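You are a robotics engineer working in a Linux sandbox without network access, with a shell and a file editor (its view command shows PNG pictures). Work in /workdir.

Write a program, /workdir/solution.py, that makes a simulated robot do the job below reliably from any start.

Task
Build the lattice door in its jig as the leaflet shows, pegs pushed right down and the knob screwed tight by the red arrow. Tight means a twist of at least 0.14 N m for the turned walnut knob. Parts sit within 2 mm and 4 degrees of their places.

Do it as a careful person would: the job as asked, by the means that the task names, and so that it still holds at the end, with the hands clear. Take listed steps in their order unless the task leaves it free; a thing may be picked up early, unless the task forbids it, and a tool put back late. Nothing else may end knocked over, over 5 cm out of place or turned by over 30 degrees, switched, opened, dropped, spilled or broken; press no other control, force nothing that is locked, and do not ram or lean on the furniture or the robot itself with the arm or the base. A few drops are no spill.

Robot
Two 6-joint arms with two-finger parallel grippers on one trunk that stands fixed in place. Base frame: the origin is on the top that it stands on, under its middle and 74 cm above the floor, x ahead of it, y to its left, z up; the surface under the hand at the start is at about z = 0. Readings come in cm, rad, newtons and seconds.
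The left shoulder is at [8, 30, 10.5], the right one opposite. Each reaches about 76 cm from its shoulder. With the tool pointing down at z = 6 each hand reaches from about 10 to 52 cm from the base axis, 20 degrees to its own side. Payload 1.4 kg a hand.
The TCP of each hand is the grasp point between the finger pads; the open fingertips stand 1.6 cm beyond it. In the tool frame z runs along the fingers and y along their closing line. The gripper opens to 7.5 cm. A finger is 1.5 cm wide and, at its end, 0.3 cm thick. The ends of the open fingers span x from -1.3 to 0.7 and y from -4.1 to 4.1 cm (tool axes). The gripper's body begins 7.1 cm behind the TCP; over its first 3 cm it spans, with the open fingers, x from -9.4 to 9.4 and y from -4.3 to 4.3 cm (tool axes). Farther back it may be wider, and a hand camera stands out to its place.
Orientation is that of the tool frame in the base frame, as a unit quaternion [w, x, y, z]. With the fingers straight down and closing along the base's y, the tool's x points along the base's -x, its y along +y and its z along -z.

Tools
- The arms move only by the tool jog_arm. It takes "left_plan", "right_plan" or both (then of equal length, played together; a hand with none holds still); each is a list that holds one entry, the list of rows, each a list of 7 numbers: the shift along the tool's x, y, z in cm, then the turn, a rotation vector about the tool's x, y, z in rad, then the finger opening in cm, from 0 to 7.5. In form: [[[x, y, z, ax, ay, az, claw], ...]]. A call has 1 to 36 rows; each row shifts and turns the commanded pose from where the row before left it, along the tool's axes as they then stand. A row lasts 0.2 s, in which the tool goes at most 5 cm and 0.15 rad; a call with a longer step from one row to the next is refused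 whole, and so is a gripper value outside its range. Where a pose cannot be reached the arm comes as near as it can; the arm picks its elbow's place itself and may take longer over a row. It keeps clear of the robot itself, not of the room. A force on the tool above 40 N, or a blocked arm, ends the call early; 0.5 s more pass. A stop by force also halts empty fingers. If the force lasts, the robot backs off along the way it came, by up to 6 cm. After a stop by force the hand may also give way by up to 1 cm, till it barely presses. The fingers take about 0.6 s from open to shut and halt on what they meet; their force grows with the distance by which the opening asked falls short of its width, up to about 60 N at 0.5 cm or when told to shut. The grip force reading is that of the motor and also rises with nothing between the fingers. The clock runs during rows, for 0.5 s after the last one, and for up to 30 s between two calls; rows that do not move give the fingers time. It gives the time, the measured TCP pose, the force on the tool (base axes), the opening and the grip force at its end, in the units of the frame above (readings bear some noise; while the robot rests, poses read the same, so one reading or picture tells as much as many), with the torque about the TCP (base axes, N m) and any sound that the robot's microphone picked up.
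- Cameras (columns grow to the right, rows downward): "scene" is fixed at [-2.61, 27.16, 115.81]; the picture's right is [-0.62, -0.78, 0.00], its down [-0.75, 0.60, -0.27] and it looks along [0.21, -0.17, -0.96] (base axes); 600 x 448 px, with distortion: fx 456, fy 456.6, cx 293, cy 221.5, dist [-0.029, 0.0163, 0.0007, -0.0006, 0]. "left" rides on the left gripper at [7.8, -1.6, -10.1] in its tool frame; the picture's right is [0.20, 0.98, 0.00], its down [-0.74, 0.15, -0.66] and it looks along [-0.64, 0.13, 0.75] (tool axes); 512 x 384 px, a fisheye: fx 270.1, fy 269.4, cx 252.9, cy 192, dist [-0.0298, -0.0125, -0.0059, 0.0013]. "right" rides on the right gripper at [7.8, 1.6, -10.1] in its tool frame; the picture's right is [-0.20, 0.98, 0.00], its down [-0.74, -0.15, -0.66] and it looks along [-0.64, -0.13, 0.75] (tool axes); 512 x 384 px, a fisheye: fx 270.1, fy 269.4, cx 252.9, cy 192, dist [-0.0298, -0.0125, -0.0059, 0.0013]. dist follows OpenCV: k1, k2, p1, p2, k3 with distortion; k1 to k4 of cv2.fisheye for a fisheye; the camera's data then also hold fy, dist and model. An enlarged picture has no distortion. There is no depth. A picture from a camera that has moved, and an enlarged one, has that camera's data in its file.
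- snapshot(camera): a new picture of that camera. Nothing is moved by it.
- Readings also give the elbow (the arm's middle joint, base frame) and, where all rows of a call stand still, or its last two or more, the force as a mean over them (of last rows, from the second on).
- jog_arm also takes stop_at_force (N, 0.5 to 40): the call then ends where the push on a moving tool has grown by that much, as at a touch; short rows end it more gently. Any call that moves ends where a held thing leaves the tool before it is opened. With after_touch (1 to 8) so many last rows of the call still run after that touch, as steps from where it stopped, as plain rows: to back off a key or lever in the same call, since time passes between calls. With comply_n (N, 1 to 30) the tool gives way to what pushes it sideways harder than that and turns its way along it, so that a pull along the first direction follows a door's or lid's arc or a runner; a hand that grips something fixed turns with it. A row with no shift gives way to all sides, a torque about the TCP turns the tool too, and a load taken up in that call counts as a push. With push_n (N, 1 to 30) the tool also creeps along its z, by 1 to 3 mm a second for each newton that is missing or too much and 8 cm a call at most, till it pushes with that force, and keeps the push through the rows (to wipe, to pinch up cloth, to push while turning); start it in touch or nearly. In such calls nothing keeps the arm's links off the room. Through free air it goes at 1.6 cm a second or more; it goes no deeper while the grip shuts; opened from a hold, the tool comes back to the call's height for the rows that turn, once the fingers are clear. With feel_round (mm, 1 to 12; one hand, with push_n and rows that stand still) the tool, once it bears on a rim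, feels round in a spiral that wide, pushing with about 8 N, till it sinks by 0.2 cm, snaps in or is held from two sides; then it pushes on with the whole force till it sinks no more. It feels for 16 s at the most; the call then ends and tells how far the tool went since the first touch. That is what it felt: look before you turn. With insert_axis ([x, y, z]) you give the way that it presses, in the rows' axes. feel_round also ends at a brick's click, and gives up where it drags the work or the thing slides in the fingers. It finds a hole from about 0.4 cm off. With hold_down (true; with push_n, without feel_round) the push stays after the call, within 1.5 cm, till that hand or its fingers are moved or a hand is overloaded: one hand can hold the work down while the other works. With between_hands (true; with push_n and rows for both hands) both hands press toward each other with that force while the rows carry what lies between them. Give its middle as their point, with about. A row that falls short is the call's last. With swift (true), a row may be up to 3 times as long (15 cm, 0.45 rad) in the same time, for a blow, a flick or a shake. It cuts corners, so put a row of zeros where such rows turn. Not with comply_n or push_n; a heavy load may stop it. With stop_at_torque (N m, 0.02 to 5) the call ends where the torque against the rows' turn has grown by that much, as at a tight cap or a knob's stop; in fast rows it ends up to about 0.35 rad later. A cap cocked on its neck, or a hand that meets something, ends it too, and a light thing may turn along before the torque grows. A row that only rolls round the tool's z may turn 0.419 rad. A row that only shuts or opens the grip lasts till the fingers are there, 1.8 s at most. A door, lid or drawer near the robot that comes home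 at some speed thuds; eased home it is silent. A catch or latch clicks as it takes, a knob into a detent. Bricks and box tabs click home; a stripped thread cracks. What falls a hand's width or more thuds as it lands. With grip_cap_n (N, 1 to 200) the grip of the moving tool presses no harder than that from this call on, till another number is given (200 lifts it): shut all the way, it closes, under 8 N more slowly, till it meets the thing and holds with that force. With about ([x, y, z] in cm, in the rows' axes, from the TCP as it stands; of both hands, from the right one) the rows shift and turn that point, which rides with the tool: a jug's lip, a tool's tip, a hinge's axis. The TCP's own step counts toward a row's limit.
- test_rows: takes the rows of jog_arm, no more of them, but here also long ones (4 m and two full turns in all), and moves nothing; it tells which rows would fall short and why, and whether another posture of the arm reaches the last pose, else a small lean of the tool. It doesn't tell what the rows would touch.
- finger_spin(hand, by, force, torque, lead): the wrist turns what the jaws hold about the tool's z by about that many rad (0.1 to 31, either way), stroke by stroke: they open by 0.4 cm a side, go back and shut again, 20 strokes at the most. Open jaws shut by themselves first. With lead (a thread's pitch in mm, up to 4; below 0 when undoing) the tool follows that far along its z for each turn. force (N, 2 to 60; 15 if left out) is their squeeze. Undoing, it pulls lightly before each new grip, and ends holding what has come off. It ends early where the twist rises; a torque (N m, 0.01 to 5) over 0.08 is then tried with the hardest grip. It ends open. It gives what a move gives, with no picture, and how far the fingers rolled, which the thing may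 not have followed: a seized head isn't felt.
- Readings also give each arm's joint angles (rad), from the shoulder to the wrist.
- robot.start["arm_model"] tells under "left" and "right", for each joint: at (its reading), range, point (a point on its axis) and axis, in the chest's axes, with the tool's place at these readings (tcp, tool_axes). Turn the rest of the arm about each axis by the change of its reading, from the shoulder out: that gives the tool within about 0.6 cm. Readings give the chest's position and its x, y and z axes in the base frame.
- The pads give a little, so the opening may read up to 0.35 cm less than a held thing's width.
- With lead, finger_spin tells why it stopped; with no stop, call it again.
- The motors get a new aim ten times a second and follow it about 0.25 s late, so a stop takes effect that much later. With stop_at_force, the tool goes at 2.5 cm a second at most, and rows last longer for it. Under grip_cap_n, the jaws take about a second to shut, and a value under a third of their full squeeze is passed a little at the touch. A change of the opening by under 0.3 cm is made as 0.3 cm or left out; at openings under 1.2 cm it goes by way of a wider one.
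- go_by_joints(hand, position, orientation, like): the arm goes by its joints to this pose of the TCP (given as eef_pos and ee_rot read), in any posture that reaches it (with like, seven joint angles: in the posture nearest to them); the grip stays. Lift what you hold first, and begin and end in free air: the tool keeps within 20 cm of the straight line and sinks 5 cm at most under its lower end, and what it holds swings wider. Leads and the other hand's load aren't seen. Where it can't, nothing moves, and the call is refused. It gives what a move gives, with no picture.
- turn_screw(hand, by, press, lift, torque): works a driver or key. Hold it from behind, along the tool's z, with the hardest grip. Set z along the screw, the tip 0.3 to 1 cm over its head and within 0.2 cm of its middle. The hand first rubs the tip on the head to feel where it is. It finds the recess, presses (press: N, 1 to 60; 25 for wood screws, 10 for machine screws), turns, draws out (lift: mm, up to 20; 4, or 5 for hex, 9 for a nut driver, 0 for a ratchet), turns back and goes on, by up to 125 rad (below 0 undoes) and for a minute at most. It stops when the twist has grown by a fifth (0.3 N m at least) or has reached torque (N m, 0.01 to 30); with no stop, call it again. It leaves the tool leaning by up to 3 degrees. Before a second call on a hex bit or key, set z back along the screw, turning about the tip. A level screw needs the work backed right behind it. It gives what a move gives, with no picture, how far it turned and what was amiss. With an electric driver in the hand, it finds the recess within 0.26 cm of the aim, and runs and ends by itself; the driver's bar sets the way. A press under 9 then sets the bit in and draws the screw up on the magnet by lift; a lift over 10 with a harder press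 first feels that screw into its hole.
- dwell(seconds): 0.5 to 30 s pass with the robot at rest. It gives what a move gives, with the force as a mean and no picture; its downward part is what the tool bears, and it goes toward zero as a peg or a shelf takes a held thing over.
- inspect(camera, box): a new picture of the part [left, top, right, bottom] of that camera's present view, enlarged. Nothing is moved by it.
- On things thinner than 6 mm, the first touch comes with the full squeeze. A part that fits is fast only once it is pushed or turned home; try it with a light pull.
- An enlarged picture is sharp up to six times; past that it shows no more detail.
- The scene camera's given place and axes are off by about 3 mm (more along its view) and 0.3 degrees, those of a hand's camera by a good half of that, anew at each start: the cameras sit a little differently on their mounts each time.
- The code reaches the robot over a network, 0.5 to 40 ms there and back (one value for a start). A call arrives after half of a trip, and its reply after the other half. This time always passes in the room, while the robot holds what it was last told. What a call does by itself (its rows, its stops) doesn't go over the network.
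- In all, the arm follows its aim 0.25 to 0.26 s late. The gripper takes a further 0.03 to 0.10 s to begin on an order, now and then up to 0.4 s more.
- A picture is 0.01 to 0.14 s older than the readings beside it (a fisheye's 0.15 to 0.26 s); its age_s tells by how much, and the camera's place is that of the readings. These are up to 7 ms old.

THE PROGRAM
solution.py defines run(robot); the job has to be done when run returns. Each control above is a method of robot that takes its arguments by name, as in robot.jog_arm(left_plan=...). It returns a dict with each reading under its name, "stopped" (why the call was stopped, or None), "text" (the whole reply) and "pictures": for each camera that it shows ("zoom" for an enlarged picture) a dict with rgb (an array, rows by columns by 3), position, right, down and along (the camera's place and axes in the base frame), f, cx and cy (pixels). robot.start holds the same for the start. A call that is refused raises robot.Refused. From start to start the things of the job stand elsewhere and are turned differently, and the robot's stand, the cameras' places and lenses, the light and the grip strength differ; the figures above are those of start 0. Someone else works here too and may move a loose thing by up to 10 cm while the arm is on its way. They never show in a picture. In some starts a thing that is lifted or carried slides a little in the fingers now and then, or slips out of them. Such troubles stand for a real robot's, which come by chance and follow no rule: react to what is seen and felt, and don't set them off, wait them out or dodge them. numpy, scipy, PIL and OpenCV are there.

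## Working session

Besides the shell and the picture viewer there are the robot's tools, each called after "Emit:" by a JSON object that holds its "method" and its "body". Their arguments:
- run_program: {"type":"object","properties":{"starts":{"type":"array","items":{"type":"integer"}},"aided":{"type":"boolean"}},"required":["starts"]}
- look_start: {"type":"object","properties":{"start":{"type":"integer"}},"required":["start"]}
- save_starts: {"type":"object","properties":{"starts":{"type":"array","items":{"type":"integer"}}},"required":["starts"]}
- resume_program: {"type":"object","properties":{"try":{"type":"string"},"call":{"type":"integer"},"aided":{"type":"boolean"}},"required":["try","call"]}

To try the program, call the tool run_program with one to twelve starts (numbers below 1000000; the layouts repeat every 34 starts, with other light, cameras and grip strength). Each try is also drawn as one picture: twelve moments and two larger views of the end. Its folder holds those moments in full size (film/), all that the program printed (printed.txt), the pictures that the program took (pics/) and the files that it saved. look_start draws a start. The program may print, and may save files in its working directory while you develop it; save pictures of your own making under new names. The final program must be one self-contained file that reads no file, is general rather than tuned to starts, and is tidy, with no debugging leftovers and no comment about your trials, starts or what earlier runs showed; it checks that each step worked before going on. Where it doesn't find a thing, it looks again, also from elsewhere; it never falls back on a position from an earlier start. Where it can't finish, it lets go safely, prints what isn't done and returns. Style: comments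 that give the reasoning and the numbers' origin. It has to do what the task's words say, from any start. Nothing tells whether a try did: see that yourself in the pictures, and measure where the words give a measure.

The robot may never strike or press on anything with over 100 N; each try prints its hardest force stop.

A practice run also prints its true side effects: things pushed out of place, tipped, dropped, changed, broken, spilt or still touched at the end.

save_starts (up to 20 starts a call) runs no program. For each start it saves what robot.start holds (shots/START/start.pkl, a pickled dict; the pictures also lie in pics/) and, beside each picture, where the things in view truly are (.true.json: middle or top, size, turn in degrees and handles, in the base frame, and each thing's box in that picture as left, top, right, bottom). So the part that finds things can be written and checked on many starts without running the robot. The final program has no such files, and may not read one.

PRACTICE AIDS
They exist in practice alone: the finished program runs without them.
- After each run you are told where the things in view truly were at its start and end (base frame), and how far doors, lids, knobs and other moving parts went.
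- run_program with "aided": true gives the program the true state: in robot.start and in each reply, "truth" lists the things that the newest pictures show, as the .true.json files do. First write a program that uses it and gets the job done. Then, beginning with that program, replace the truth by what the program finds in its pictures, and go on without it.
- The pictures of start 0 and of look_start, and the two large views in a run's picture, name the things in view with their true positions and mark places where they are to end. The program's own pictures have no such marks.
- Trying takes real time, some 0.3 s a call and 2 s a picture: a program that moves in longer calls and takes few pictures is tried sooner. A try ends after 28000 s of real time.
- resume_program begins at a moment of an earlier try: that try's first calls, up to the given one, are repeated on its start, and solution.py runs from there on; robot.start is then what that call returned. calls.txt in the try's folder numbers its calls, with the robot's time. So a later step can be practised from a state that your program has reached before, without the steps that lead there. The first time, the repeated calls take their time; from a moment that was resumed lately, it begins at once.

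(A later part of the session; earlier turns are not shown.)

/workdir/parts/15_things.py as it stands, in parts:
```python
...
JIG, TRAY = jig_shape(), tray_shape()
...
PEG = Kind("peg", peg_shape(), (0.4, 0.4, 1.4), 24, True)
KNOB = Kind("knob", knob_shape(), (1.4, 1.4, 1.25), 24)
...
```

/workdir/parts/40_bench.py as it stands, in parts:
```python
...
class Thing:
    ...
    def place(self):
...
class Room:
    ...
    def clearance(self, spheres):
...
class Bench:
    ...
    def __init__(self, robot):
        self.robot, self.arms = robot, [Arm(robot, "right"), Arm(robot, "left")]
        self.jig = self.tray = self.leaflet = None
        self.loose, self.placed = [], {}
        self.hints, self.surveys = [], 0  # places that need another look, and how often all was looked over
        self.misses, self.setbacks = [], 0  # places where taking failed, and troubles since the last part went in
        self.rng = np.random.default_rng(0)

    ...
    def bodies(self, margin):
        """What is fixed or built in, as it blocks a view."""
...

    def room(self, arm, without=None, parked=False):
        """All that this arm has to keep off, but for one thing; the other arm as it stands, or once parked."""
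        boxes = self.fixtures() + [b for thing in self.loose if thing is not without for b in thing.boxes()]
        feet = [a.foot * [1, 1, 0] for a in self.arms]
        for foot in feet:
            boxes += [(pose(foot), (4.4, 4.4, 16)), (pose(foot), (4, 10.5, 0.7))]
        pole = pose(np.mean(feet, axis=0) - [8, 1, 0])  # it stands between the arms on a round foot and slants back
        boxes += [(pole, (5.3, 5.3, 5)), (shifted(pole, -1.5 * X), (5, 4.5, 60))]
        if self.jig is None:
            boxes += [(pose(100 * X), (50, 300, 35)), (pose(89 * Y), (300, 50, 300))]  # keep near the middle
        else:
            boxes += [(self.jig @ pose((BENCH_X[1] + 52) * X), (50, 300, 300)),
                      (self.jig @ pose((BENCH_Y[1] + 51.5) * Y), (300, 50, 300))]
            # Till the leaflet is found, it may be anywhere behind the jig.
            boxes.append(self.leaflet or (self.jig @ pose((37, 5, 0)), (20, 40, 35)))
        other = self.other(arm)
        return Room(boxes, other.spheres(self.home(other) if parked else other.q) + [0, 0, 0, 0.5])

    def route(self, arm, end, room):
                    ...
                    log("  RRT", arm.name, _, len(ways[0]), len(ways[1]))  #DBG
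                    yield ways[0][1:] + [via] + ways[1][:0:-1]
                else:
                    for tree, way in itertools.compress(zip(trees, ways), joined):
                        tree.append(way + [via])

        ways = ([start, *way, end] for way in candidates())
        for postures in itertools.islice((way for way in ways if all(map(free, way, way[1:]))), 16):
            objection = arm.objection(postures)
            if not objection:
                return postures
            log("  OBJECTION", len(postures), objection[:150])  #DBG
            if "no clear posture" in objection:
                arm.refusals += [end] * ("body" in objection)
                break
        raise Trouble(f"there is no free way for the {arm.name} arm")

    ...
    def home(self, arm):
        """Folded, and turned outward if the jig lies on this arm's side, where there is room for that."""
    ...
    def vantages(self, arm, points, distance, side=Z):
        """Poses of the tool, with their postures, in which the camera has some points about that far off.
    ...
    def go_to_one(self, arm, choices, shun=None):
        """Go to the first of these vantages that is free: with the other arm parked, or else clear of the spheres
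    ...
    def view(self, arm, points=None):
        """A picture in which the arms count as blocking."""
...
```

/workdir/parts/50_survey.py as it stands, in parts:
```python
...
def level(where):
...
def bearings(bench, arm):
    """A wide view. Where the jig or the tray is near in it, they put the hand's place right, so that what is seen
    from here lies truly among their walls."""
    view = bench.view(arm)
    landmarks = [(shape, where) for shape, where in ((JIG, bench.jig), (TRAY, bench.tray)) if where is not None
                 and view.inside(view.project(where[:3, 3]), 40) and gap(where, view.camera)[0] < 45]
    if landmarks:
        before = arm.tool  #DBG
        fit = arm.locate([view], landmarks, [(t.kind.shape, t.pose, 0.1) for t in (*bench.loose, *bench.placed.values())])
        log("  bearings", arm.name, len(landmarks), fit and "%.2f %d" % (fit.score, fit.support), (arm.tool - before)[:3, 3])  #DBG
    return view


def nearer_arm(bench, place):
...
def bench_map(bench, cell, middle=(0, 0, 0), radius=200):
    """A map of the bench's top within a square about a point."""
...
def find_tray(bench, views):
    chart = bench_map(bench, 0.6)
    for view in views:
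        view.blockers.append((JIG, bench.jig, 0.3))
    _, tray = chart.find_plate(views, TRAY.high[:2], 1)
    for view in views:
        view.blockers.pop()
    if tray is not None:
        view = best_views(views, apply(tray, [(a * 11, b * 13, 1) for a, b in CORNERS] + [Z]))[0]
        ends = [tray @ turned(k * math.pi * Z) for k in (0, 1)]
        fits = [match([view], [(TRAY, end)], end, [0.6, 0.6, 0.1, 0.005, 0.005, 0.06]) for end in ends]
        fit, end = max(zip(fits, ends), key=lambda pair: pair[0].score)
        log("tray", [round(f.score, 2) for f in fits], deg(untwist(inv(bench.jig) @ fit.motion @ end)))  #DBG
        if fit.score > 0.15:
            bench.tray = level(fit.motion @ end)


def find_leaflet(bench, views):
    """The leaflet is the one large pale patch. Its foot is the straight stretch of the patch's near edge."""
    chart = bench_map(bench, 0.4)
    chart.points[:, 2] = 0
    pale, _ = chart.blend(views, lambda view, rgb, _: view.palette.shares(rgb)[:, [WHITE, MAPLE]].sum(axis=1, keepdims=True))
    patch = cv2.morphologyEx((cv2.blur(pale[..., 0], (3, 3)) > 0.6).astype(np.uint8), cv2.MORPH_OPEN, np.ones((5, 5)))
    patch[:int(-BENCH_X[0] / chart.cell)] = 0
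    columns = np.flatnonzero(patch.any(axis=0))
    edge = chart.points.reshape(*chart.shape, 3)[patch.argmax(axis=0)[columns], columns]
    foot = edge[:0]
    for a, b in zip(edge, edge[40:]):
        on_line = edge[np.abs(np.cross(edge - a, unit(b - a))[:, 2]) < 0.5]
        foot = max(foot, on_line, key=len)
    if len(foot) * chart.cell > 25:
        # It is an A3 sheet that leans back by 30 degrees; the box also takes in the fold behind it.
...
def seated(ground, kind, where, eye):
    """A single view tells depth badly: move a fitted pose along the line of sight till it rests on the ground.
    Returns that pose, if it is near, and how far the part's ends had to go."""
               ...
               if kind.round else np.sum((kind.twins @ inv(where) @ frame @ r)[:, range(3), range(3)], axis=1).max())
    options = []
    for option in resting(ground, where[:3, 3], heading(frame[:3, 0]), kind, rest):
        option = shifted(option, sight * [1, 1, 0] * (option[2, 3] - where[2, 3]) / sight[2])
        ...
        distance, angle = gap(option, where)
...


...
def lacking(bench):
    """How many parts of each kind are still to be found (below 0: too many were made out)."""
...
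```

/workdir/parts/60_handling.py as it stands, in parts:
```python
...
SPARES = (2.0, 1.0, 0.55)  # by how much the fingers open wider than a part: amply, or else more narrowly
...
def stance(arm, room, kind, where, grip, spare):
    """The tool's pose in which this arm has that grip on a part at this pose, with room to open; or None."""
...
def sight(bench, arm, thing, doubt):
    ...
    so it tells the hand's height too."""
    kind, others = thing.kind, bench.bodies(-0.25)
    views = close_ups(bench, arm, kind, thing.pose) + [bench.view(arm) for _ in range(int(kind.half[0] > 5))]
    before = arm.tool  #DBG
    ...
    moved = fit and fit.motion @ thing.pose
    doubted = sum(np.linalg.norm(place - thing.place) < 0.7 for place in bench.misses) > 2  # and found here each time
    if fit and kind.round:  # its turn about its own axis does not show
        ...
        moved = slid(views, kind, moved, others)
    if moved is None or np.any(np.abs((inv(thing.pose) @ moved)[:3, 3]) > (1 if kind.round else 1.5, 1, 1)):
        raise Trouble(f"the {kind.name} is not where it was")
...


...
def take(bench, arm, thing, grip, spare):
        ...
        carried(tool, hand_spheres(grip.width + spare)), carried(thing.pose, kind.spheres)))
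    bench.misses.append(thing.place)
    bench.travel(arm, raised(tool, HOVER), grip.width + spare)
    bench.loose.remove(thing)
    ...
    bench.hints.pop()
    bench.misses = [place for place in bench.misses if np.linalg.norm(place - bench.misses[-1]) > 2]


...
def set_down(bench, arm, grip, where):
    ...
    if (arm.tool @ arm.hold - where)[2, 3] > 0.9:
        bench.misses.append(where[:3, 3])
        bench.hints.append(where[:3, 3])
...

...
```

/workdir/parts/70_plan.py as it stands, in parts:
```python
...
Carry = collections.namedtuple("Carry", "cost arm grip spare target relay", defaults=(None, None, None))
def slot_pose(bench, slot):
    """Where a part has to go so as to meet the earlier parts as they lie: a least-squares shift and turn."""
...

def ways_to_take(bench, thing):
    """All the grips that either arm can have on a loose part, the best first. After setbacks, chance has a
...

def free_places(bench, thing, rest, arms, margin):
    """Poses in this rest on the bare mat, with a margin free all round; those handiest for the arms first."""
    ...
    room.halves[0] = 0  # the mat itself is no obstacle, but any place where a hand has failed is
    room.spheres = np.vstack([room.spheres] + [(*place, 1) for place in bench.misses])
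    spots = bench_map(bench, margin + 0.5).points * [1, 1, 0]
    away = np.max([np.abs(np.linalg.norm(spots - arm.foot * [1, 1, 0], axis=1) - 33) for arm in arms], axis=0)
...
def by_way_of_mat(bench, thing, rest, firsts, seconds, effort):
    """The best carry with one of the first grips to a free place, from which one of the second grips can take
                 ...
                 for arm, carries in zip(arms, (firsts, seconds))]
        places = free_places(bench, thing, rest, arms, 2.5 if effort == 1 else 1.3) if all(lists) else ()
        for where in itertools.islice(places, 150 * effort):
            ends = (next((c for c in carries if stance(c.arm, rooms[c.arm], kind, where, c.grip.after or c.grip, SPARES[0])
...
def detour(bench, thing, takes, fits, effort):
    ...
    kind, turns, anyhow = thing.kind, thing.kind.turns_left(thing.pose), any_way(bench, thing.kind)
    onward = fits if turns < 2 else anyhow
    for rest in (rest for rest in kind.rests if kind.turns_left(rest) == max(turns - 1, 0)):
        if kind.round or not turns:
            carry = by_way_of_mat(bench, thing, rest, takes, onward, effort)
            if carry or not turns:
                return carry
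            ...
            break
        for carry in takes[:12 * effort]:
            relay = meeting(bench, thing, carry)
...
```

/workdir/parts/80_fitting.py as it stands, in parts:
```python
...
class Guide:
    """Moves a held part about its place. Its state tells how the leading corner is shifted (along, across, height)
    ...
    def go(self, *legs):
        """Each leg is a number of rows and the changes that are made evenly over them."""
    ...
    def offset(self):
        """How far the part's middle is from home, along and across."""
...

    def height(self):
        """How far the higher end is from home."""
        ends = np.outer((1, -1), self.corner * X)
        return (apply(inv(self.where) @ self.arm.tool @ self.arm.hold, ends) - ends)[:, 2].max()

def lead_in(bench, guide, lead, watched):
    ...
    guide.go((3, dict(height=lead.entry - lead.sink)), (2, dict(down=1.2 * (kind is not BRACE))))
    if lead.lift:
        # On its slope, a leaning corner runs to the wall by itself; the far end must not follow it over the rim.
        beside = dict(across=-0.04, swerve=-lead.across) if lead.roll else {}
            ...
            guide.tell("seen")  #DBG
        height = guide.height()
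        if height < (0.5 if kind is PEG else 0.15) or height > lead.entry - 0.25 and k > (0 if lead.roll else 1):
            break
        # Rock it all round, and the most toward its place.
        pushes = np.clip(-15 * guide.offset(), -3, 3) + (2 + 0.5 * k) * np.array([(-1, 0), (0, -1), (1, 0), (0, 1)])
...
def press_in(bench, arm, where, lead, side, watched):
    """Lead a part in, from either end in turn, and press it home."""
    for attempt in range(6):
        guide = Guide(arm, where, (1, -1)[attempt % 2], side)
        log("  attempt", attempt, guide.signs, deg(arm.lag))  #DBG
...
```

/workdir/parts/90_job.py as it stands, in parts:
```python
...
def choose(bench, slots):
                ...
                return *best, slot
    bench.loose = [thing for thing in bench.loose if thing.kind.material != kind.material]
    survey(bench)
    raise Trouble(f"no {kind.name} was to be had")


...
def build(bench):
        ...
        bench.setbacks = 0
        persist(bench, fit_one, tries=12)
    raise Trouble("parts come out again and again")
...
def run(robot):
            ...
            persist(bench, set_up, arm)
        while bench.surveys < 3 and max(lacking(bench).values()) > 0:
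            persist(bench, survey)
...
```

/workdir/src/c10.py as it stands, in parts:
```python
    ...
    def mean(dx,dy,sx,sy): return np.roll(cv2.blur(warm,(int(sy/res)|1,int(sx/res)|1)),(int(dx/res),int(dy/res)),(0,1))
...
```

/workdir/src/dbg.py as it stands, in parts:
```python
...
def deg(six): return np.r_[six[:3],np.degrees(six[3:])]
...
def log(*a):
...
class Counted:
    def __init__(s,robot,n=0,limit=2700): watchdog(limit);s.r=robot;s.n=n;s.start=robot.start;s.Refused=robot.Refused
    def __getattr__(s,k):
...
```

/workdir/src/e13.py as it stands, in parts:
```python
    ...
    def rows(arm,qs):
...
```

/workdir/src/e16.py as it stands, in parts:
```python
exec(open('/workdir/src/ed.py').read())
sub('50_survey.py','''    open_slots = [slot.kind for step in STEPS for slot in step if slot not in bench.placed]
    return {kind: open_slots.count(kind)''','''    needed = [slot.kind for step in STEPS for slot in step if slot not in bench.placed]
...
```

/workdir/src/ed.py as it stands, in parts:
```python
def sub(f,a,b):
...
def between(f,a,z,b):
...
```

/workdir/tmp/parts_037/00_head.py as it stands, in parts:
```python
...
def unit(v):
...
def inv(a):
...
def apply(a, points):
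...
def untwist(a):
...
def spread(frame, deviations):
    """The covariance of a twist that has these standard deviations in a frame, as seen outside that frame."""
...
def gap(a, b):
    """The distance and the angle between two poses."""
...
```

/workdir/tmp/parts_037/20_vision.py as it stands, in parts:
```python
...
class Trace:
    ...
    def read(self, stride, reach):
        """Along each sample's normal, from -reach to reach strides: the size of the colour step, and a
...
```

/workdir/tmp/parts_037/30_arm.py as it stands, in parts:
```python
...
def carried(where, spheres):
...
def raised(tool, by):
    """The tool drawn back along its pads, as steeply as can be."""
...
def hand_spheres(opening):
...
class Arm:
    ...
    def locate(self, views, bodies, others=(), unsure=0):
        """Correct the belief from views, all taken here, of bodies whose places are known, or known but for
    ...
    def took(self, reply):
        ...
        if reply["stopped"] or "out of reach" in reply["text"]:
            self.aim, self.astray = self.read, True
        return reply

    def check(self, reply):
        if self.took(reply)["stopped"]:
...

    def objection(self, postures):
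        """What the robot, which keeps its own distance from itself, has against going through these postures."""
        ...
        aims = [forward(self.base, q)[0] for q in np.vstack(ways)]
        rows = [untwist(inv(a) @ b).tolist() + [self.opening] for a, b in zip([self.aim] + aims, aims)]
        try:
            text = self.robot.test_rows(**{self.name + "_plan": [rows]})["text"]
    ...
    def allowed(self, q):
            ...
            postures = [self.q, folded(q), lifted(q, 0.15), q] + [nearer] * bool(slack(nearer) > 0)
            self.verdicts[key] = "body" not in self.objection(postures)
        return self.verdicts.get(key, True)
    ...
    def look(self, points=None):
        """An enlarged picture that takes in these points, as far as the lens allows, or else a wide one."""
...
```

```bash
cd /workdir; python3 src/s41.py 037 | cut -c1-260; grep -c attempt runs/038_*/log.txt; grep -A12 "CARRY peg" runs/038_start1/log.txt | head -5;  awk '/CARRY peg/{p=1} p' runs/038_start1/log.txt | head -45 | cut -c1-160
```

```text
037_start13  644 -0.2 -3.5 19.8 | 1. -2.6 15.6 | -0.7 1.1 13.2 | -1. 1.3 10.8 | 0.1 -0.6 8.4 | 0. -0.7 8.2 | 0.2 -0.2 3. | S-0.1 -0.2 2.7 | 0. -0.2 2.5 | S0. -0.1 2.5 | -0.2 0.1 2.6 | S-0.1 -0.1 2.6 | -0.1 0.4 2.8 | S-0. -0. 2.5 | -0.2 -0.3 2.9 | S-0.2 -0. 2.7
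037_start13  697 0.4 -3.5 18.4 | -0.6 -3. 16.7 | 0.1 1. 15.9 | 1.3 1.6 11.5 | 0.8 -0.1 6.7 | 0.9 0. 3.6 | S0.3 0. 2.9 | 0.3 0.1 2.9 | S0. 0.1 2.6 | 0.4 -0.4 2.7 | S0.2 -0. 2.4 | 1.5 0.1 2.6 | S1.7 -1. 2.4 | 0.9 -0.7 2.5 | S0.6 0.1 2.7 | 1.7 0.5 3.1 | S1.5 0.2 
037_start13  753 0.5 -2.9 19.6 | 0.4 -2.8 14.8 | -0.3 0.8 12.9 | -1.2 1.2 10.8 | -0.5 -0.2 6. | 0.1 0.3 2.6 | S-1. -0.2 4.1 | -0.6 -0. 4. | S-0.7 -0.3 3.7 | -0.9 -0.2 3.8 | S-0.8 -0.1 3.9 | -1.2 -0.2 4. | S-0.9 -0.1 4.1 | -0.9 0.2 4.1 | S-0.9 -0.1 3.9 | -1. 0.
037_start13  967 0.7 -2.4 20.9 | 0. -3. 15.3 | 0. 1.4 12.2 | -0.8 2.5 9.8 | -0.2 0.4 2.4 | S0.1 0.6 2.6 | -0.1 -0. 2.2 | S-0.1 0.4 2.6 | 0.3 0.6 2.7 | S0.1 0.5 2.5 | 0.2 0.4 2.8 | S0.1 0.5 2.5 | -0.1 1. 2.6 | S0.1 1. 2.2 | 0.1 1. 2.6 | S0. 1. 2.2 | 0.2 0.9 2.4
037_start13 1041 0. -3.5 19.4 | -0.9 -3.2 16.1 | 0.1 1.4 13.8 | 0.5 1.6 9.2 | 0.4 0.4 2.7 | S0.5 0.2 3.2 | 0.4 0.4 3. | S0.4 0.8 3. | 0.1 -0.2 3. | S0.3 0.4 3.3 | 0.7 0.5 3.5 | S0.6 0.5 3.3 | 0.1 0.5 3.5 | S0.4 0.6 3.3 | 1.2 0.7 3.3 | S0.7 0.6 2.6 | 0.8 0.7 3.
037_start13 1115 -0.4 -2.8 19.7 | 0.5 -2.6 15. | 0.1 1.9 13.1 | -0.8 2.7 8.1 | -0.1 0. 2.3 | S-0.1 0.5 2.9 | 0.1 -0.1 2.9 | S-0. 0.3 3. | 0. 0.4 3.1 | S-0. 0.4 3.1 | -0.2 0.4 3.3 | S-0.1 0.5 2.9 | -0.1 1. 3. | S-0.1 0.9 2.8 | 0. 1.1 2.8 | S-0.1 0.6 2.8 | -0.3 
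037_start13 1196 -0.8 -2.9 20.8 | -1.1 -2.7 15.8 | 0.1 1.1 14.1 | 0.3 2.5 8.9 | 0.2 -0.3 2.7 | S0.3 0.2 2.9 | 0.2 0.8 2.8 | S0.2 0.9 2.8 | 0.6 0.2 3. | S0.3 0.5 3. | 0.7 0.5 3.2 | S0.4 0.5 2.9 | -0.2 1. 3.1 | S0.1 1. 2.9 | 1.3 0.9 3.1 | S0.6 0.9 2.8 | 0.3 0.3 
037_start13 1271 -0.7 -3.2 17.5 | 0.4 -3.2 15.8 | -0.4 2.1 14.4 | -1.4 2.9 10.4 | -0.7 0. 3.7 | S-0.7 0.5 4. | 0.1 0.2 3.3 | S-0.6 0.4 3.9 | -0.3 0.8 4.4 | S-0.6 0.5 4. | -0.5 -0.2 4.4 | S-0.6 0.5 4. | -0.5 0.9 4.1 | S-0.6 1. 3.8 | -0.6 0.3 4. | S-0.6 0.7 4. |
037_start13 1345 0.3 -3.3 19.9 | -0.8 -3.1 16. | 0.2 1.2 12.8 | 0.5 2.6 8.5 | 0.4 0.4 3. | S0.2 0.7 3. | 0.2 -0.1 3.2 | S0.4 0.4 3.2 | 0.3 0.4 3.4 | S0.3 0.5 3.2 | 0.3 0.6 3.4 | S0.5 0.5 3.1 | 1.1 1.3 3.7 | S0.6 1. 2.8 | 1. 1.1 3.1 | S0.5 1. 2.7 | 0.8 0.6 2.9 
037_start14  653 -0.9 -2.6 19.2 | -0. -2.6 14.2 | -0.2 0.7 12.9 | -1.2 1.8 11.6 | -0.8 -0.2 7. | -0.1 -0.8 3.2 | S-0.3 -0.3 3.8 | -0.3 -0.2 3.5 | S-0. -0.2 3.6 | -1.1 -0.2 3.8 | S-1.3 -0.2 3.5 | 0. 0.1 3.5 | S-0.1 0. 3.5 | -0.5 -0.5 3.9 | S-0.3 -0.1 4. | -0.3 
037_start14  707 0.4 -3.3 19. | 0.3 -2.3 14.6 | 0.2 0.9 12.9 | 1.3 1.5 10.7 | 1. -0.5 5.2 | -0.2 -0.3 3.1 | S-0.1 -0.1 3.6 | 0. -0.2 3.6 | S0.1 -0.1 3.5 | 0.1 -0.7 3.6 | S0.1 -0.6 3.2 | 0.9 -0.2 3.4 | S1.4 -0.1 3.2 | -0. -0.3 3.5 | S0.2 -0.6 3. | 1.5 -0.6 3.3 
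037_start14  765 -1.2 -3.9 18.8 | -0.1 -2.7 14.9 | -1.1 1.5 13. | -1.6 2. 10.9 | -1.3 0.6 5.6 | -0. -0.6 3.8 | S0.3 -0.9 3.5 | -1.2 -0.8 3.5 | S-1.5 -0.1 4. | 0.5 -0.5 4.1 | S0. -0.8 3.6 | 0.3 -0.5 3.6 | S-0.1 -0.3 3.9 | 0.1 0.1 4.1 | S-0.2 -0.1 4.2 | -0. -0.2
037_start14  839 -0.2 -2.5 19.8 | 0.3 -3.1 14.5 | 0.9 1.4 12.7 | 1.7 2.1 11.4 | 1.1 -0.8 6.2 | 0.4 -0.2 3.7 | S0.7 -0.4 4.2 | 0.2 -0. 4.1 | S0.8 -0.2 4.1 | 0.5 -0.3 4.6 | 1.8 -0.7 4.8 | 0.7 -0.4 4.6 | 2. -0.4 4.4 | S2.2 -0.2 4.2 | 0.6 -0.4 4.4 | S0.9 -0.2 4.2 
037_start14  905 -1. -3.5 18.2 | 0.2 -2.5 14.4 | -0.4 0.8 13.2 | -1.9 2.1 11.6 | -1.4 0.6 6.9 | -0.7 -0.6 3.7 | S-0.4 -1. 3.1 | -0.4 -0. 3.1 | S-0.5 -0.3 3.8 | -0.5 -0.2 3.8 | S-0.5 -0.3 3.9 | -0.9 -0.6 4. | S-0.8 -0.4 4.1 | -0.6 -0.5 4.1 | S-0.7 -0.3 4. | -1.
037_start14  979 -0.2 -2.3 20.4 | 0.1 -2.5 14.9 | 0.3 0.8 12.9 | 0.8 1.6 11.2 | 0.2 -0.6 5.8 | 0.2 -0.1 3.8 | S0.5 -0.2 4.1 | 0.1 -0.2 4.6 | 1.5 -0.4 4.4 | S1.7 0. 4.3 | 0.2 -0.7 4.5 | 1.3 -0.1 4.4 | S1.6 -0.1 4.2 | -0.1 -0.2 4.3 | S0.2 -0. 4.3 | 1.6 -0.2 4.2 
037_start15  709 -0.4 -2.2 18.7 | 1.2 -2.5 14.9 | 0.4 0.4 14.2 | -0.9 1.4 11.7 | -0.8 -0.2 6.4 | 0.6 0.2 1.8 | S0.7 -0.3 1.9 | -1. -0.2 2. | S-0.5 -0.1 2. | 0.9 -0.2 2. | S0.6 -0.1 1.7 | -0.2 0.1 1.9 | S0. -0.1 1.7 | 0.4 0.1 2.1 | S0.5 -0.2 1.8 | 0.6 -0.4 1.8 
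037_start15  766 0. -2.7 18.4 | -0.4 -2.8 14.1 | -0.4 0.7 12.9 | 0.6 2.2 11.1 | 0.3 -0.5 6. | 1. 0.3 1.6 | S0.5 0.1 2.1 | 0.1 -0.4 1.8 | S0.2 -0.1 1.8 | 0.3 -0.5 1.9 | S0.3 -0.2 1.6 | 1. -0.3 1.6 | S0.5 -0.1 1.6 | 0.3 0.5 1.7 | S0.4 0.2 1.9 | 0.4 0.1 1.9 | S0.
037_start15  913 0.8 -3.5 19.4 | 0.8 -2.9 14.2 | 0.8 1. 12.7 | -0.1 2.5 7.8 | 0.3 0.3 3. | S0.1 -0.4 3. | -0.4 0.3 2.6 | S0.1 -0. 3.1 | 0.5 -0.6 3.5 | S0.4 -0.1 3.2 | 0.3 -0.6 3.7 | S0.3 -0. 3.3 | 1.1 -0.7 3.4 | S0.6 -0.1 3.1 | 0.7 -0.1 3.1 | S0.5 -0.1 3.1 | 0
037_start15  991 0.5 -1.8 18.4 | 0.4 -0.7 13.2 | -0.3 0.6 12.4 | 0.6 2.7 9.6 | -0.4 0.9 2.9 | S-0.4 -0.3 3.2 | 0.5 -0.3 3.2 | S0.1 -0.2 2.9 | -0. -0.2 3.2 | S-0.1 -0.1 3.1 | -0. -0.6 3.4 | S-0.1 -0.2 3.2 | -0. -0.5 3.4 | S-0.1 -0.1 3.2 | 0.1 -0.4 3. | S-0.2 -0
037_start15 1067 -0.3 -3.1 19.7 | -0.4 -2.6 12.4 | 0.1 -0.2 12.6 | -0. 2.1 8.9 | -0.3 0.1 3.1 | S-0.1 -0.3 3.2 | 0.4 -0.3 3.1 | S0.4 -0.2 3.1 | 0.3 -0. 3.4 | S0.3 -0.2 3.1 | 1. -0.8 3.6 | S0.4 -0.3 3.1 | 1. -0.7 3. | S0.8 0.1 3. | 0.7 0.1 3.1 | S0.6 0.2 3. | 0
037_start15 1149 -0.1 -2.6 19.7 | -0.6 -1.3 13.6 | -1.2 0.7 12.8 | -0. 2.9 8.5 | 0. 0.5 3.2 | S-0.3 0.3 3.2 | 0.5 -0.2 3.2 | S0.1 -0.1 2.9 | -0.1 0.3 3.4 | S-0.2 0.3 2.9 | -0.1 -0.8 3.3 | S-0.4 -0.2 2.7 | -0.7 -0. 3. | S-0.6 0.3 3. | -0.1 0.2 3.5 | S-0.3 0.2 3
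037_start15 1225 -0.1 -3.6 19.3 | 0.4 -3.4 15.3 | 0.7 -0.2 12.8 | 0.1 2.5 7.7 | 0.3 0. 3.2 | S0.1 -0.3 3.2 | 0.3 0.5 3.3 | S0.1 -0.2 3.1 | 0.5 -0.7 3.5 | S0.3 -0.2 3.1 | 0.5 -0.7 3. | S0.6 0.1 3.1 | 0.3 -0.1 3.1 | S0.5 0.2 3.1 | 1. 0.1 3.1 | S0.7 0.2 3. | 0.6 
037_start15 1295 0.6 -2.6 17. | 0.2 -2.6 14.8 | -1. 1.9 14.7 | 0.1 3.1 10.7 | 0.2 0.4 3.2 | S-0.2 -0.2 3.4 | 0.2 -0.3 2.9 | S0. -0.2 2.9 | -0.5 -0.3 2.7 | S-0.3 -0.2 3. | -0.1 -0.5 3.3 | S-0.2 -0.4 3.2 | -0.6 -0.8 3.5 | S-0.3 -0.3 3.3 | 0.2 -1.2 3.2 | S-0.2 -0
037_start15 1411 -0.5 -2.9 18.8 | 0.3 -2.1 14.9 | 0.3 0.4 12.2 | 0.2 2.4 7.8 | 0.2 0.2 2.4 | S0.1 -0.2 2.4 | 0.3 0.2 2.5 | S0.2 -0.1 2.5 | 0.5 -0.4 2.5 | S0.3 -0.2 2.5 | 0.3 -0.5 2.5 | S0.1 -0. 2.6 | 0.2 0.3 2.6 | S0.1 0.1 2.4 | 0.4 -0.5 2.7 | S0.3 -0.1 2.5 | 
037_start15 1478 1.5 -2.7 16.8 | 0.7 -2.8 16.1 | -0.5 0. 14.7 | -0.2 2.2 9.9 | -0.7 -0.6 2.6 | S-0.1 -0.3 2.2 | 0.6 0.7 2. | S-0.1 0. 2.1 | 0.3 -0.4 2. | S-0.1 -0.1 2.1 | -0. -0.3 2.2 | S-0.1 -0. 1.8 | -0.1 -0.1 1.8 | S-0.8 -0.2 2. | -0.5 -0.7 2.2 | S-0.7 -0.3
037_start15 1531 0.5 -2.6 17.7 | 0.5 -2.7 14.9 | 0.8 0. 13. | 0.5 2.5 8.4 | -0. 1.1 1.6 | S0.2 -0.1 1.6 | 0.9 -0.3 1.7 | S0.6 -0. 1.7 | 0.5 -0.3 1.8 | S0.4 0. 1.7 | 1.6 -0.3 1.8 | S0.8 -0.1 1.6 | 1.1 -1.9 1.9 | S0.6 -0. 1.7 | 0.3 0.6 1.6 | S0.5 -0. 1.6 | 0.7 -
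037_start29  765 -1. -3.1 18.5 | 0.8 -2.9 14.8 | -0. 1.7 13. | -0.6 2.6 8.9 | 0.5 -0.1 1.3 | S0.5 -0.3 2.4 | -0. -0.3 1. | S0.1 -0.2 1.8 | 0.4 0.9 1.7 | S-0. 0. 1.9 | 1.1 0.8 1.7 | S0.9 0.2 1.8 | 0.2 0.3 1.8 | S0.3 -0. 2.4 | 1.1 0.6 2.5 | S0.7 0.1 2.2 | 0.7 0.
037_start8/  752 -0.1 -3.8 19.2 | 1.1 -2.3 14. | 1. 0.1 13. | 1.7 1.6 9.3 | 2.3 -0.6 3.2 | S-0.2 -0.1 2.9 | 0.6 -0.1 1.7 | S-0.2 -0.3 2.7 | 1.4 -0.7 2.1 | S-0.1 -0. 2.9 | 1.2 -0.2 2. | S0.1 -0.1 2.8 | 1.3 -0.3 1.7 | S-0. -0.2 2.7 | 0.9 -0.4 1.9 | S-0.1 -0.2 2.
037_start8/  827 0.7 -3. 21.7 | 0.3 -2.3 14.1 | 0.5 0.4 13.6 | -1. 2.3 6.7 | -2.2 -0.4 2.2 | S0.3 -0.1 2.8 | 0. -0.2 2. | S0.6 -0.2 2.7 | -0.4 -0.2 2.1 | S0.4 -0.1 2.7 | -0.1 -0.3 2.1 | S0.9 -0.2 2.7 | -0.8 -0.4 2.1 | S0.6 -0.2 2.8 | -0.3 -0.5 2.2 | S1.1 -0.3 
037_start8/  909 -0.3 -2.5 20.6 | 1.9 -1.3 11.1 | 1.3 -0.6 10.7 | 2.3 1.6 7.4 | 2.2 -0.2 2. | S-0.2 -0.2 2.4 | 0.7 -0.3 2.1 | S-0.1 -0.1 2.6 | 0.3 0.6 1.6 | S-0.5 -0.2 2. | 0.6 -0.1 1.5 | S-0.3 -0.2 2.5 | 1.2 -0.5 2. | S-0.2 -0.2 2.6 | 1.5 -0.1 1.9 | S0.2 -0.2
037_start8/  988 1.5 -2.6 20.2 | -0.4 -1.1 13.5 | -0.2 -0.3 11.3 | -1.7 1.9 7.7 | -1.9 -0.2 2.7 | S0. -0.1 2.9 | 0.7 0. 2.2 | S0.6 -0. 2.9 | -0.8 -0.3 2.4 | S0.6 -0. 3. | -0. 0.1 2.4 | S0.6 0. 3. | -0. -0.3 2.5 | S1. -0.3 3.1 | -0.3 0.5 2.5 | S0.5 0.1 2.9 | -0
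037_start8/ 1067 -0.9 -4.4 21.6 | 0.2 -2. 13.5 | 0.6 -0.8 10.6 | 1.2 1.7 6.2 | 1.1 -0.1 2. | S-0.4 -0.2 2.7 | -0. -0.4 2. | S-0.2 -0.2 2.6 | -0.2 0.1 1.8 | S-0.6 -0.3 2.7 | 0.7 0.2 2. | S-0.4 -0.2 2.7 | 0.5 -0.2 2.1 | S-0.2 0. 2.8 | 1. 0. 2.1 | S-0.4 -0.1 3.1 
037_start8/ 1147 1.4 -1.8 19. | -0.5 -1.1 13.8 | -0.2 -0.4 13.5 | -1. 1.8 14. | -1.8 -0.1 6. | 0.1 -0.6 2.3 | S1.6 -0.4 3.5 | -0.6 -0.7 2.7 | S0.3 -0.5 2.9 | 0.4 0. 2. | S0.8 -0.2 2.9 | -0.3 0.3 2.2 | S0.5 -0. 3. | -0.6 -0.1 2.4 | S0.4 -0. 2.9 | -0.5 -0.2 2.6 
037_start9/  874 -0.8 -3.7 20.8 | -1.4 -2.2 14.5 | -1.6 -0.9 14.1 | 0.2 1.1 15. | -0.7 -0. 14.8 | -0.8 -0.2 14.7 | -1.1 -0.7 27.7
runs/038_start1/log.txt:17
runs/038_start10/log.txt:17
runs/038_start11/log.txt:24
runs/038_start12/log.txt:17
runs/038_start14/log.txt:17
runs/038_start15/log.txt:17
runs/038_start16/log.txt:17
runs/038_start22/log.txt:17
runs/038_start30/log.txt:17
runs/038_start4/log.txt:17
runs/038_start6/log.txt:18
runs/038_start7/log.txt:17
 766 CARRY peg right cost 0.2 +z [ 36.624 -31.326   2.32 ] None  spare 2.0  
 769   sight 0.77 37 [ 0.12   0.014 -0.048  0.143  0.168  0.082] arm [ 0.004 -0.006  0.044] ends True
 771   sight 0.83 36 [-0.022 -0.024 -0.031  0.056  0.05  -0.289] arm [-0.014  0.004  0.024] ends True
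 772   grasp miss [-0.013 -0.036 -0.014  0.071  0.098  0.038] sag [-0.045 -0.019 -0.163] 0.0
 773   width 0.67 0.8 57.3
 766 CARRY peg right cost 0.2 +z [ 36.624 -31.326   2.32 ] None  spare 2.0  
 769   sight 0.77 37 [ 0.12   0.014 -0.048  0.143  0.168  0.082] arm [ 0.004 -0.006  0.044] ends True
 771   sight 0.83 36 [-0.022 -0.024 -0.031  0.056  0.05  -0.289] arm [-0.014  0.004  0.024] ends True
 772   grasp miss [-0.013 -0.036 -0.014  0.071  0.098  0.038] sag [-0.045 -0.019 -0.163] 0.0
 773   width 0.67 0.8 57.3
 775   hold 0.62 21 [-0.042  0.042  0.026 -0.394  0.224 -0.012] sd [0.052 0.019 0.07  0.42  0.452 0.687]
 778   watched False
 778   attempt 0 [1 1 1] [0. 0. 0. 0. 0. 0.]
 781   align 0.59 742 [ 0.178 -0.014  0.102] [0.01  0.006 0.018 0.053 0.079 0.026]
 781   hold 0.71 20 [ 0.005 -0.014  0.008  0.403 -0.044  0.001] sd [0.018 0.013 0.026 0.346 0.148 0.686]
 786   align 0.57 628 [ 0.015  0.012 -0.155] [0.01  0.006 0.017 0.067 0.082 0.028]
 786   hold 0.65 20 [ 0.002 -0.003  0.006  0.005 -0.031  0.001] sd [0.018 0.013 0.026 0.34  0.148 0.686]
 786    above [ 0.5 -2.2 20.1] far [-2.2 20.1] roll -17.2
 788          [ 0.5 -2.9 16. ] far [-2.9 16. ] roll -17.3
 789          [ 0.7  4.4 14.2] far [ 4.4 14.2] roll -16.2
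 791          [0.2 4.4 8.8] far [4.4 8.8] roll 0.3
 793          [0.4 2.1 1.6] far [2.1 1.6] roll 0.0
 794   align 0.50 656 [ 0.077 -0.065  0.032] [0.008 0.004 0.018 0.063 0.098 0.026]
 794   hold 0.00 0 [-0. -0. -0.  0. -0. -0.] sd False
 794    seen  [-0.6  0.7  2.1] far [0.7 2.1] roll -0.2
 796          [0.2 0.6 2.3] far [0.6 2.3] roll -0.0
 800   tamp [ 1.076  1.364 -0.356]
 810   refit studded stile 0.59 270 [0.416 0.191 0.409] [0.043 0.025]
 810   refit rail 0.69 143 [ 0.792 -0.54   0.08 ] [0.053 0.044]
 810   refit rail 0.71 420 [ 0.531 -0.194 -0.291] [0.04  0.016]
 810   review 0.67 46 1 [[0.1, 0.1, -0.4], [0.1, 0.1, -0.4]]
 810   refit peg 0.71 20 [ 0.85  -0.729  0.   ] [0.072 0.133]
 813 CARRY peg right cost 1.5 +z [ 33.832 -26.75    2.3  ] [18.549 -1.832  1.4  ]  spare 2.0  
 816   sight 0.64 58 [-0.005  0.01  -0.004  0.167 -0.252 -5.021] arm [ 0.003  0.001 -0.034] ends True
 817   sight 0.66 58 [-0.032 -0.019 -0.036 -0.    -0.175 -1.845] arm [-0.012 -0.017  0.022] ends True
 818   grasp miss [-0.016  0.047  0.037  0.028  0.157 -0.122] sag [-0.023 -0.181 -0.207] 0.0
 819   width 0.64 0.8 57.9
 821   hold 0.65 18 [ 0.042  0.013  0.069  0.195 -0.07  -0.005] sd [0.053 0.018 0.072 0.406 0.441 0.687]
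 823   hold 0.50 19 [-0.007 -0.045 -0.023  0.109 -0.192 -0.025] sd [0.078 0.023 0.105 0.457 0.601 1.03 ]
 825   set down [-0.014  0.042  0.276  0.217  0.002  0.126]
 834 CARRY peg left cost 0.0 +z [18.536 -1.79   1.4  ] None  spare 2.0  
 838   sight 0.56 58 [ 0.26  -0.238  0.034 -0.122  0.172  1.369] arm [-0.015  0.015 -0.042] ends True
 839   sight 0.55 58 [0.039 0.014 0.021 0.134 0.082 0.622] arm [-0.04  -0.006 -0.043] ends True
 840   grasp miss [-0.069  0.051  0.028 -0.02  -0.178  0.017] sag [-0.168  0.096 -0.07 ] 0.0
 841   width 0.64 0.8 57.1
 842   hold 0.55 16 [-0.025 -0.032  0.004  0.318  0.594 -0.009] sd [0.058 0.016 0.077 0.32  0.478 0.687]
 848   watched True
 848   attempt 0 [1 1 1] [0. 0. 0. 0. 0. 0.]
 850   align 0.67 597 [ 0.028 -0.047  0.108] [0.011 0.008 0.015 0.075 0.083 0.032]
 852   side 0.68 1100 [-0.084  0.006 -0.246] eye [-0.429 -0.743  0.514]
```

```bash
cd /workdir; cp -r parts tmp/parts_038; cat > src/e50.py <<'E'
exec(open('/workdir/src/ed.py').read())
# 1 tray
sub('50_survey.py','''        if fit.score > 0.15:
            bench.tray = level(fit.motion @ end)
''','''        if fit.score > 0.15:
            bench.tray = level(fit.motion @ end)
            pin_tray(bench)


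def pin_tray(bench):
    """Fingers have to get in between the jig and the tray, so the one is measured from the other in a single look."""
    boards = [(JIG, bench.jig), (TRAY, bench.tray)]
    middles = [where[:3, 3] for _, where in boards]
    arm = nearer_arm(bench, np.mean(middles, axis=0))
    if any(bench.go_to_one(arm, bench.vantages(arm, middles, distance)) for distance in (32, 38, 44)):
        views = [bench.view(arm, apply(where, shape.rows[:, :3])) for shape, where in boards]
        unsure = spread(inv(arm.tool) @ bench.tray, [0.4, 0.4, 0.01, 1e-3, 1e-3, 0.02])
        fit = arm.locate(views, boards[:1], bench.parts()) and arm.locate(views, boards[1:], bench.parts(), unsure)
        if fit:
            bench.tray = level(fit.motion @ bench.tray)
        log("pinned", fit and "%.2f" % fit.score, deg(untwist(inv(bench.jig) @ bench.tray)))  #DBG
''')
sub('40_bench.py','''    def room(self, arm, without=None, parked=False):''','''    def parts(self):
        """All the parts, as they block a view."""
        return [(thing.kind.shape, thing.pose, 0.1) for thing in (*self.loose, *self.placed.values())]

    def failures(self, place, within):
        """The poses in which a hand has failed near a place."""
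        return [tool for at, tool in self.misses if np.linalg.norm(at - place) < within]

    def room(self, arm, without=None, parked=False):''')
sub('50_survey.py','''arm.locate([view], landmarks, [(t.kind.shape, t.pose, 0.1) for t in (*bench.loose, *bench.placed.values())])''','''arm.locate([view], landmarks, bench.parts())''')
# 2 refusals
sub('30_arm.py','''            self.aim, self.astray = self.read, True
        return reply''','''            self.aim, self.astray = self.read, True
        if "robot's body" in reply["text"]:
            self.refusals.append(self.q)
        return reply''')
sub('30_arm.py','''    def objection(self, postures):''','''    def objection(self, postures, opening):''')
sub('30_arm.py','''        rows = [untwist(inv(a) @ b).tolist() + [self.opening] for a, b in zip([self.aim] + aims, aims)]
        try:''','''        rows = [untwist(inv(a) @ b).tolist() + [opening] for a, b in zip([self.aim] + aims, aims)]
        try:''')
sub('30_arm.py','''not in self.objection(postures)''','''not in self.objection(postures, 5.0)''')
sub('40_bench.py','''arm.objection(postures)''','''arm.objection(postures, arm.opening)''')
sub('40_bench.py','''        self.misses, self.setbacks = [], 0  # places where taking failed, and troubles since the last part went in
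''','''        self.misses = []  # the place and the tool's pose wherever taking or putting down has failed
        self.setbacks = 0  # troubles since the last part went in
''')
sub('60_handling.py','''    bench.misses.append(thing.place)
''','''    bench.misses.append((thing.place, tool))
''')
sub('60_handling.py','''    bench.misses = [place for place in bench.misses if np.linalg.norm(place - bench.misses[-1]) > 2]''','''    bench.misses = [miss for miss in bench.misses if np.linalg.norm(miss[0] - bench.misses[-1][0]) > 2]''')
sub('60_handling.py','''        bench.misses.append(where[:3, 3])''','''        bench.misses.append((where[:3, 3], arm.tool))''')
sub('60_handling.py','''sum(np.linalg.norm(place - thing.place) < 0.7 for place in bench.misses) > 2''','''len(bench.failures(thing.place, 0.7)) > 2''')
# 3 sight
sub('60_handling.py','''    kind, others = thing.kind, bench.bodies(-0.25)
    views = close_ups''','''    kind, others = thing.kind, bench.bodies(-0.25) + [(t.kind.shape, t.pose, -0.05) for t in bench.loose]
    views = close_ups''')
sub('60_handling.py','''    if moved is None or np.any(np.abs((inv(thing.pose) @ moved)[:3, 3]) > (1 if kind.round else 1.5, 1, 1)):''','''    limits = [1 if kind.round else 1.5, 1, 1] + [math.pi if doubted else 0.4] * 3
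    if moved is None or np.any(np.abs(untwist(inv(thing.pose) @ moved)) > limits):''')
between('70_plan.py','def ways_to_take(','def free_places(','''def crowding(room, tool, opening, margin):
    """What it costs that a hand lacks this margin beside its fingers, and a little below them."""
    return 10 * max(-room.clearance(carried(tool, hand_spheres(opening)) + [0, 0, 0.25, margin]) - 0.03, 0)


def ways_to_take(bench, thing):
    """All the grips that either arm can have on a loose part, the best first. After setbacks, chance has a
    say, and poses like those that have failed cost more, so that the same mistake is not made again and again."""
    found, failed = [], bench.failures(thing.place, 2)
    for grips in (thing.kind.grips, thing.kind.last_resorts):
        for arm in bench.arms if len(failed) > 1 or all(carry.cost > 3.5 for carry in found) else ():
            room = bench.room(arm, thing, parked=True)
            for grip in grips:
                tools = ((spare, stance(arm, room, thing.kind, thing.pose, grip, spare)) for spare in SPARES)
                spare, tool = next((pair for pair in tools if pair[1] is not None), (0, None))
                if spare:
                    cost = grip.cost + SPARES.index(spare) ** 2 + bench.rng.uniform(0, 0.6) * min(bench.setbacks, 4)
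                    cost += crowding(room, tool, grip.width + spare, 0.25)  # the hand comes down up to 0.2 cm off
                    cost += sum(1 + 1.5 * math.exp(-np.sum(np.divide(gap(tool, old), (2, 0.3)) ** 2)) for old in failed)
                    sight_line = np.outer(np.arange(1, 6), unit(apply(raised(tool, 2), arm.mount[:3, 3]) - thing.place))
                    cost += 2 * (room.clearance(np.column_stack([thing.place + sight_line, np.zeros(5)])) < 0)
                    found.append(Carry(cost, arm, grip, spare))
    return sorted(found, key=lambda carry: carry.cost)


def ways_to_fit(bench, slot, without):
    """All the grips with which either arm can put a part in its slot, the best first, once a loose part is gone.
    They come from above, and to be spun, the knob has to stand right on the tool's axis."""
    found, where = [], slot_pose(bench, slot)
    grips = [grip for grip in slot.kind.grips if grip.tool[2, 2] < (-0.999 if slot.kind is KNOB else -0.8)]
    for arm in bench.arms:
        room = bench.room(arm, without, parked=True)
        across = 0.06 * max(0, 3 - arm.side * where[1, 3])  # on the other hand's side, that hand cannot look on
        for grip in grips:
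            tool = stance(arm, room, slot.kind, where, grip, SPARES[1])
            if tool is not None:
                found.append(Carry(grip.cost + across + crowding(room, tool, grip.width, 0.45), arm, grip))
    return sorted(found, key=lambda carry: carry.cost)


''')
sub('70_plan.py','''[(*place, 1) for place in bench.misses])
    spots = bench_map(bench, margin + 0.5)''','''[(*place, 1) for place, _ in bench.misses])
    spots = bench_map(bench, min(margin + 0.5, 3))''')
sub('70_plan.py','''        places = free_places(bench, thing, rest, arms, 2.5 if effort == 1 else 1.3) if all(lists) else ()
''','''        places = free_places(bench, thing, rest, arms, margin) if all(lists) else ()
''')
sub('70_plan.py','''    options = []
    for arms in itertools.product(bench.arms, repeat=2):''','''    options, margin = [], 1.3 if effort > 1 else 5 if kind.round else 2.5  # round parts may roll or fall over
    for arms in itertools.product(bench.arms, repeat=2):''')
sub('70_plan.py','''    onward = fits if turns < 2 else anyhow
''','''    onward, stubborn = fits if turns < 2 else anyhow, turns and len(bench.failures(thing.place, 2)) > 2
''')
sub('70_plan.py','''            carry = by_way_of_mat(bench, thing, rest, takes, onward, effort)
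''','''            carry = None if stubborn else by_way_of_mat(bench, thing, rest, takes, onward, effort)
''')
sub('70_plan.py','''        for carry in takes[:12 * effort]:''','''        for carry in () if stubborn else takes[:12 * effort]:''')
# 4 lead in
sub('80_fitting.py','''    def height(self):
        """How far the higher end is from home."""
        ends = np.outer((1, -1), self.corner * X)
''','''    def height(self, ends=None):
        """How far the higher end, or the highest of these points, is from home."""
        ends = np.outer((1, -1), self.corner * X) if ends is None else ends
''')
sub('80_fitting.py','''    if lead.lift:
        # On its slope''','''    for down in (2.2, 3.2, 4.2):  # the friction in the joints may keep the corner from sinking
        if guide.height(guide.corner[None]) > lead.entry - 0.04:
            guide.go((2, dict(down=down)))
    if lead.lift:
        # On its slope''')
sub('80_fitting.py','''        height = guide.height()
        if height < (0.5 if kind is PEG else 0.15) or''','''        height = guide.height()
        if np.linalg.norm(guide.offset()) > 0.5:
            return False
        if height < (0.5 if kind is PEG else 0.15) or''')
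sub('80_fitting.py','''    for attempt in range(6):
        guide = Guide(arm, where, (1, -1)''','''    for attempt in range(4):
        guide = Guide(arm, where, (1, -1)''')
# 7
sub('90_job.py','''max(lacking(bench).values()) > 0:''','''any(lacking(bench).values()):''')
sub('90_job.py','''tries=12)''','''tries=20)''')
sub('90_job.py','''    bench.loose = [thing for thing in bench.loose if thing.kind.material != kind.material]
''','''    bench.loose = [thing for thing in bench.loose if thing.kind.material != kind.material]
    for arm in bench.arms:
        arm.refusals.clear()
''')
E
python3 src/e50.py && sed -i 's/limit=2700/limit=3600/' src/dbg.py && python3 build.py && nproc && (for g in "17 18 19 20" "21 23 24 25" "26 27 28 31" "32 33 22 11"; do timeout 560 python3 src/t25.py $g > tmp/t25_${g// /_}.txt 2>&1 & done; wait; cat tmp/t25_17* tmp/t25_21_* tmp/t25_26_* tmp/t25_32_*)
```

```text
2
17 y22 bR3.1>
18 y22 rL2.7>[cant 45,66]
19 y-17 
20 y2 
21 y12 sL0.3(5s) bR2.8>n
23 y22 
24 y22 lL1.7n sL2.3n
25 y-7 sL3.0> bR1.3n bR3.7H
26 y22 bR2.8H bR3.1>[end 58,-18] bR3.2H
27 y17 bL1.9n
28 y-17 bR3.2> bR3.4>[end 62,-60]
31 y22 sL1.3n
32 y17 bR3.8>n[cant 38,2]
33 y-17 
22 y22 pR2.9>n pR5.6>!n lL3.6H sR3.4>[cant 63,-19]
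11 y22 bL3.2>
```

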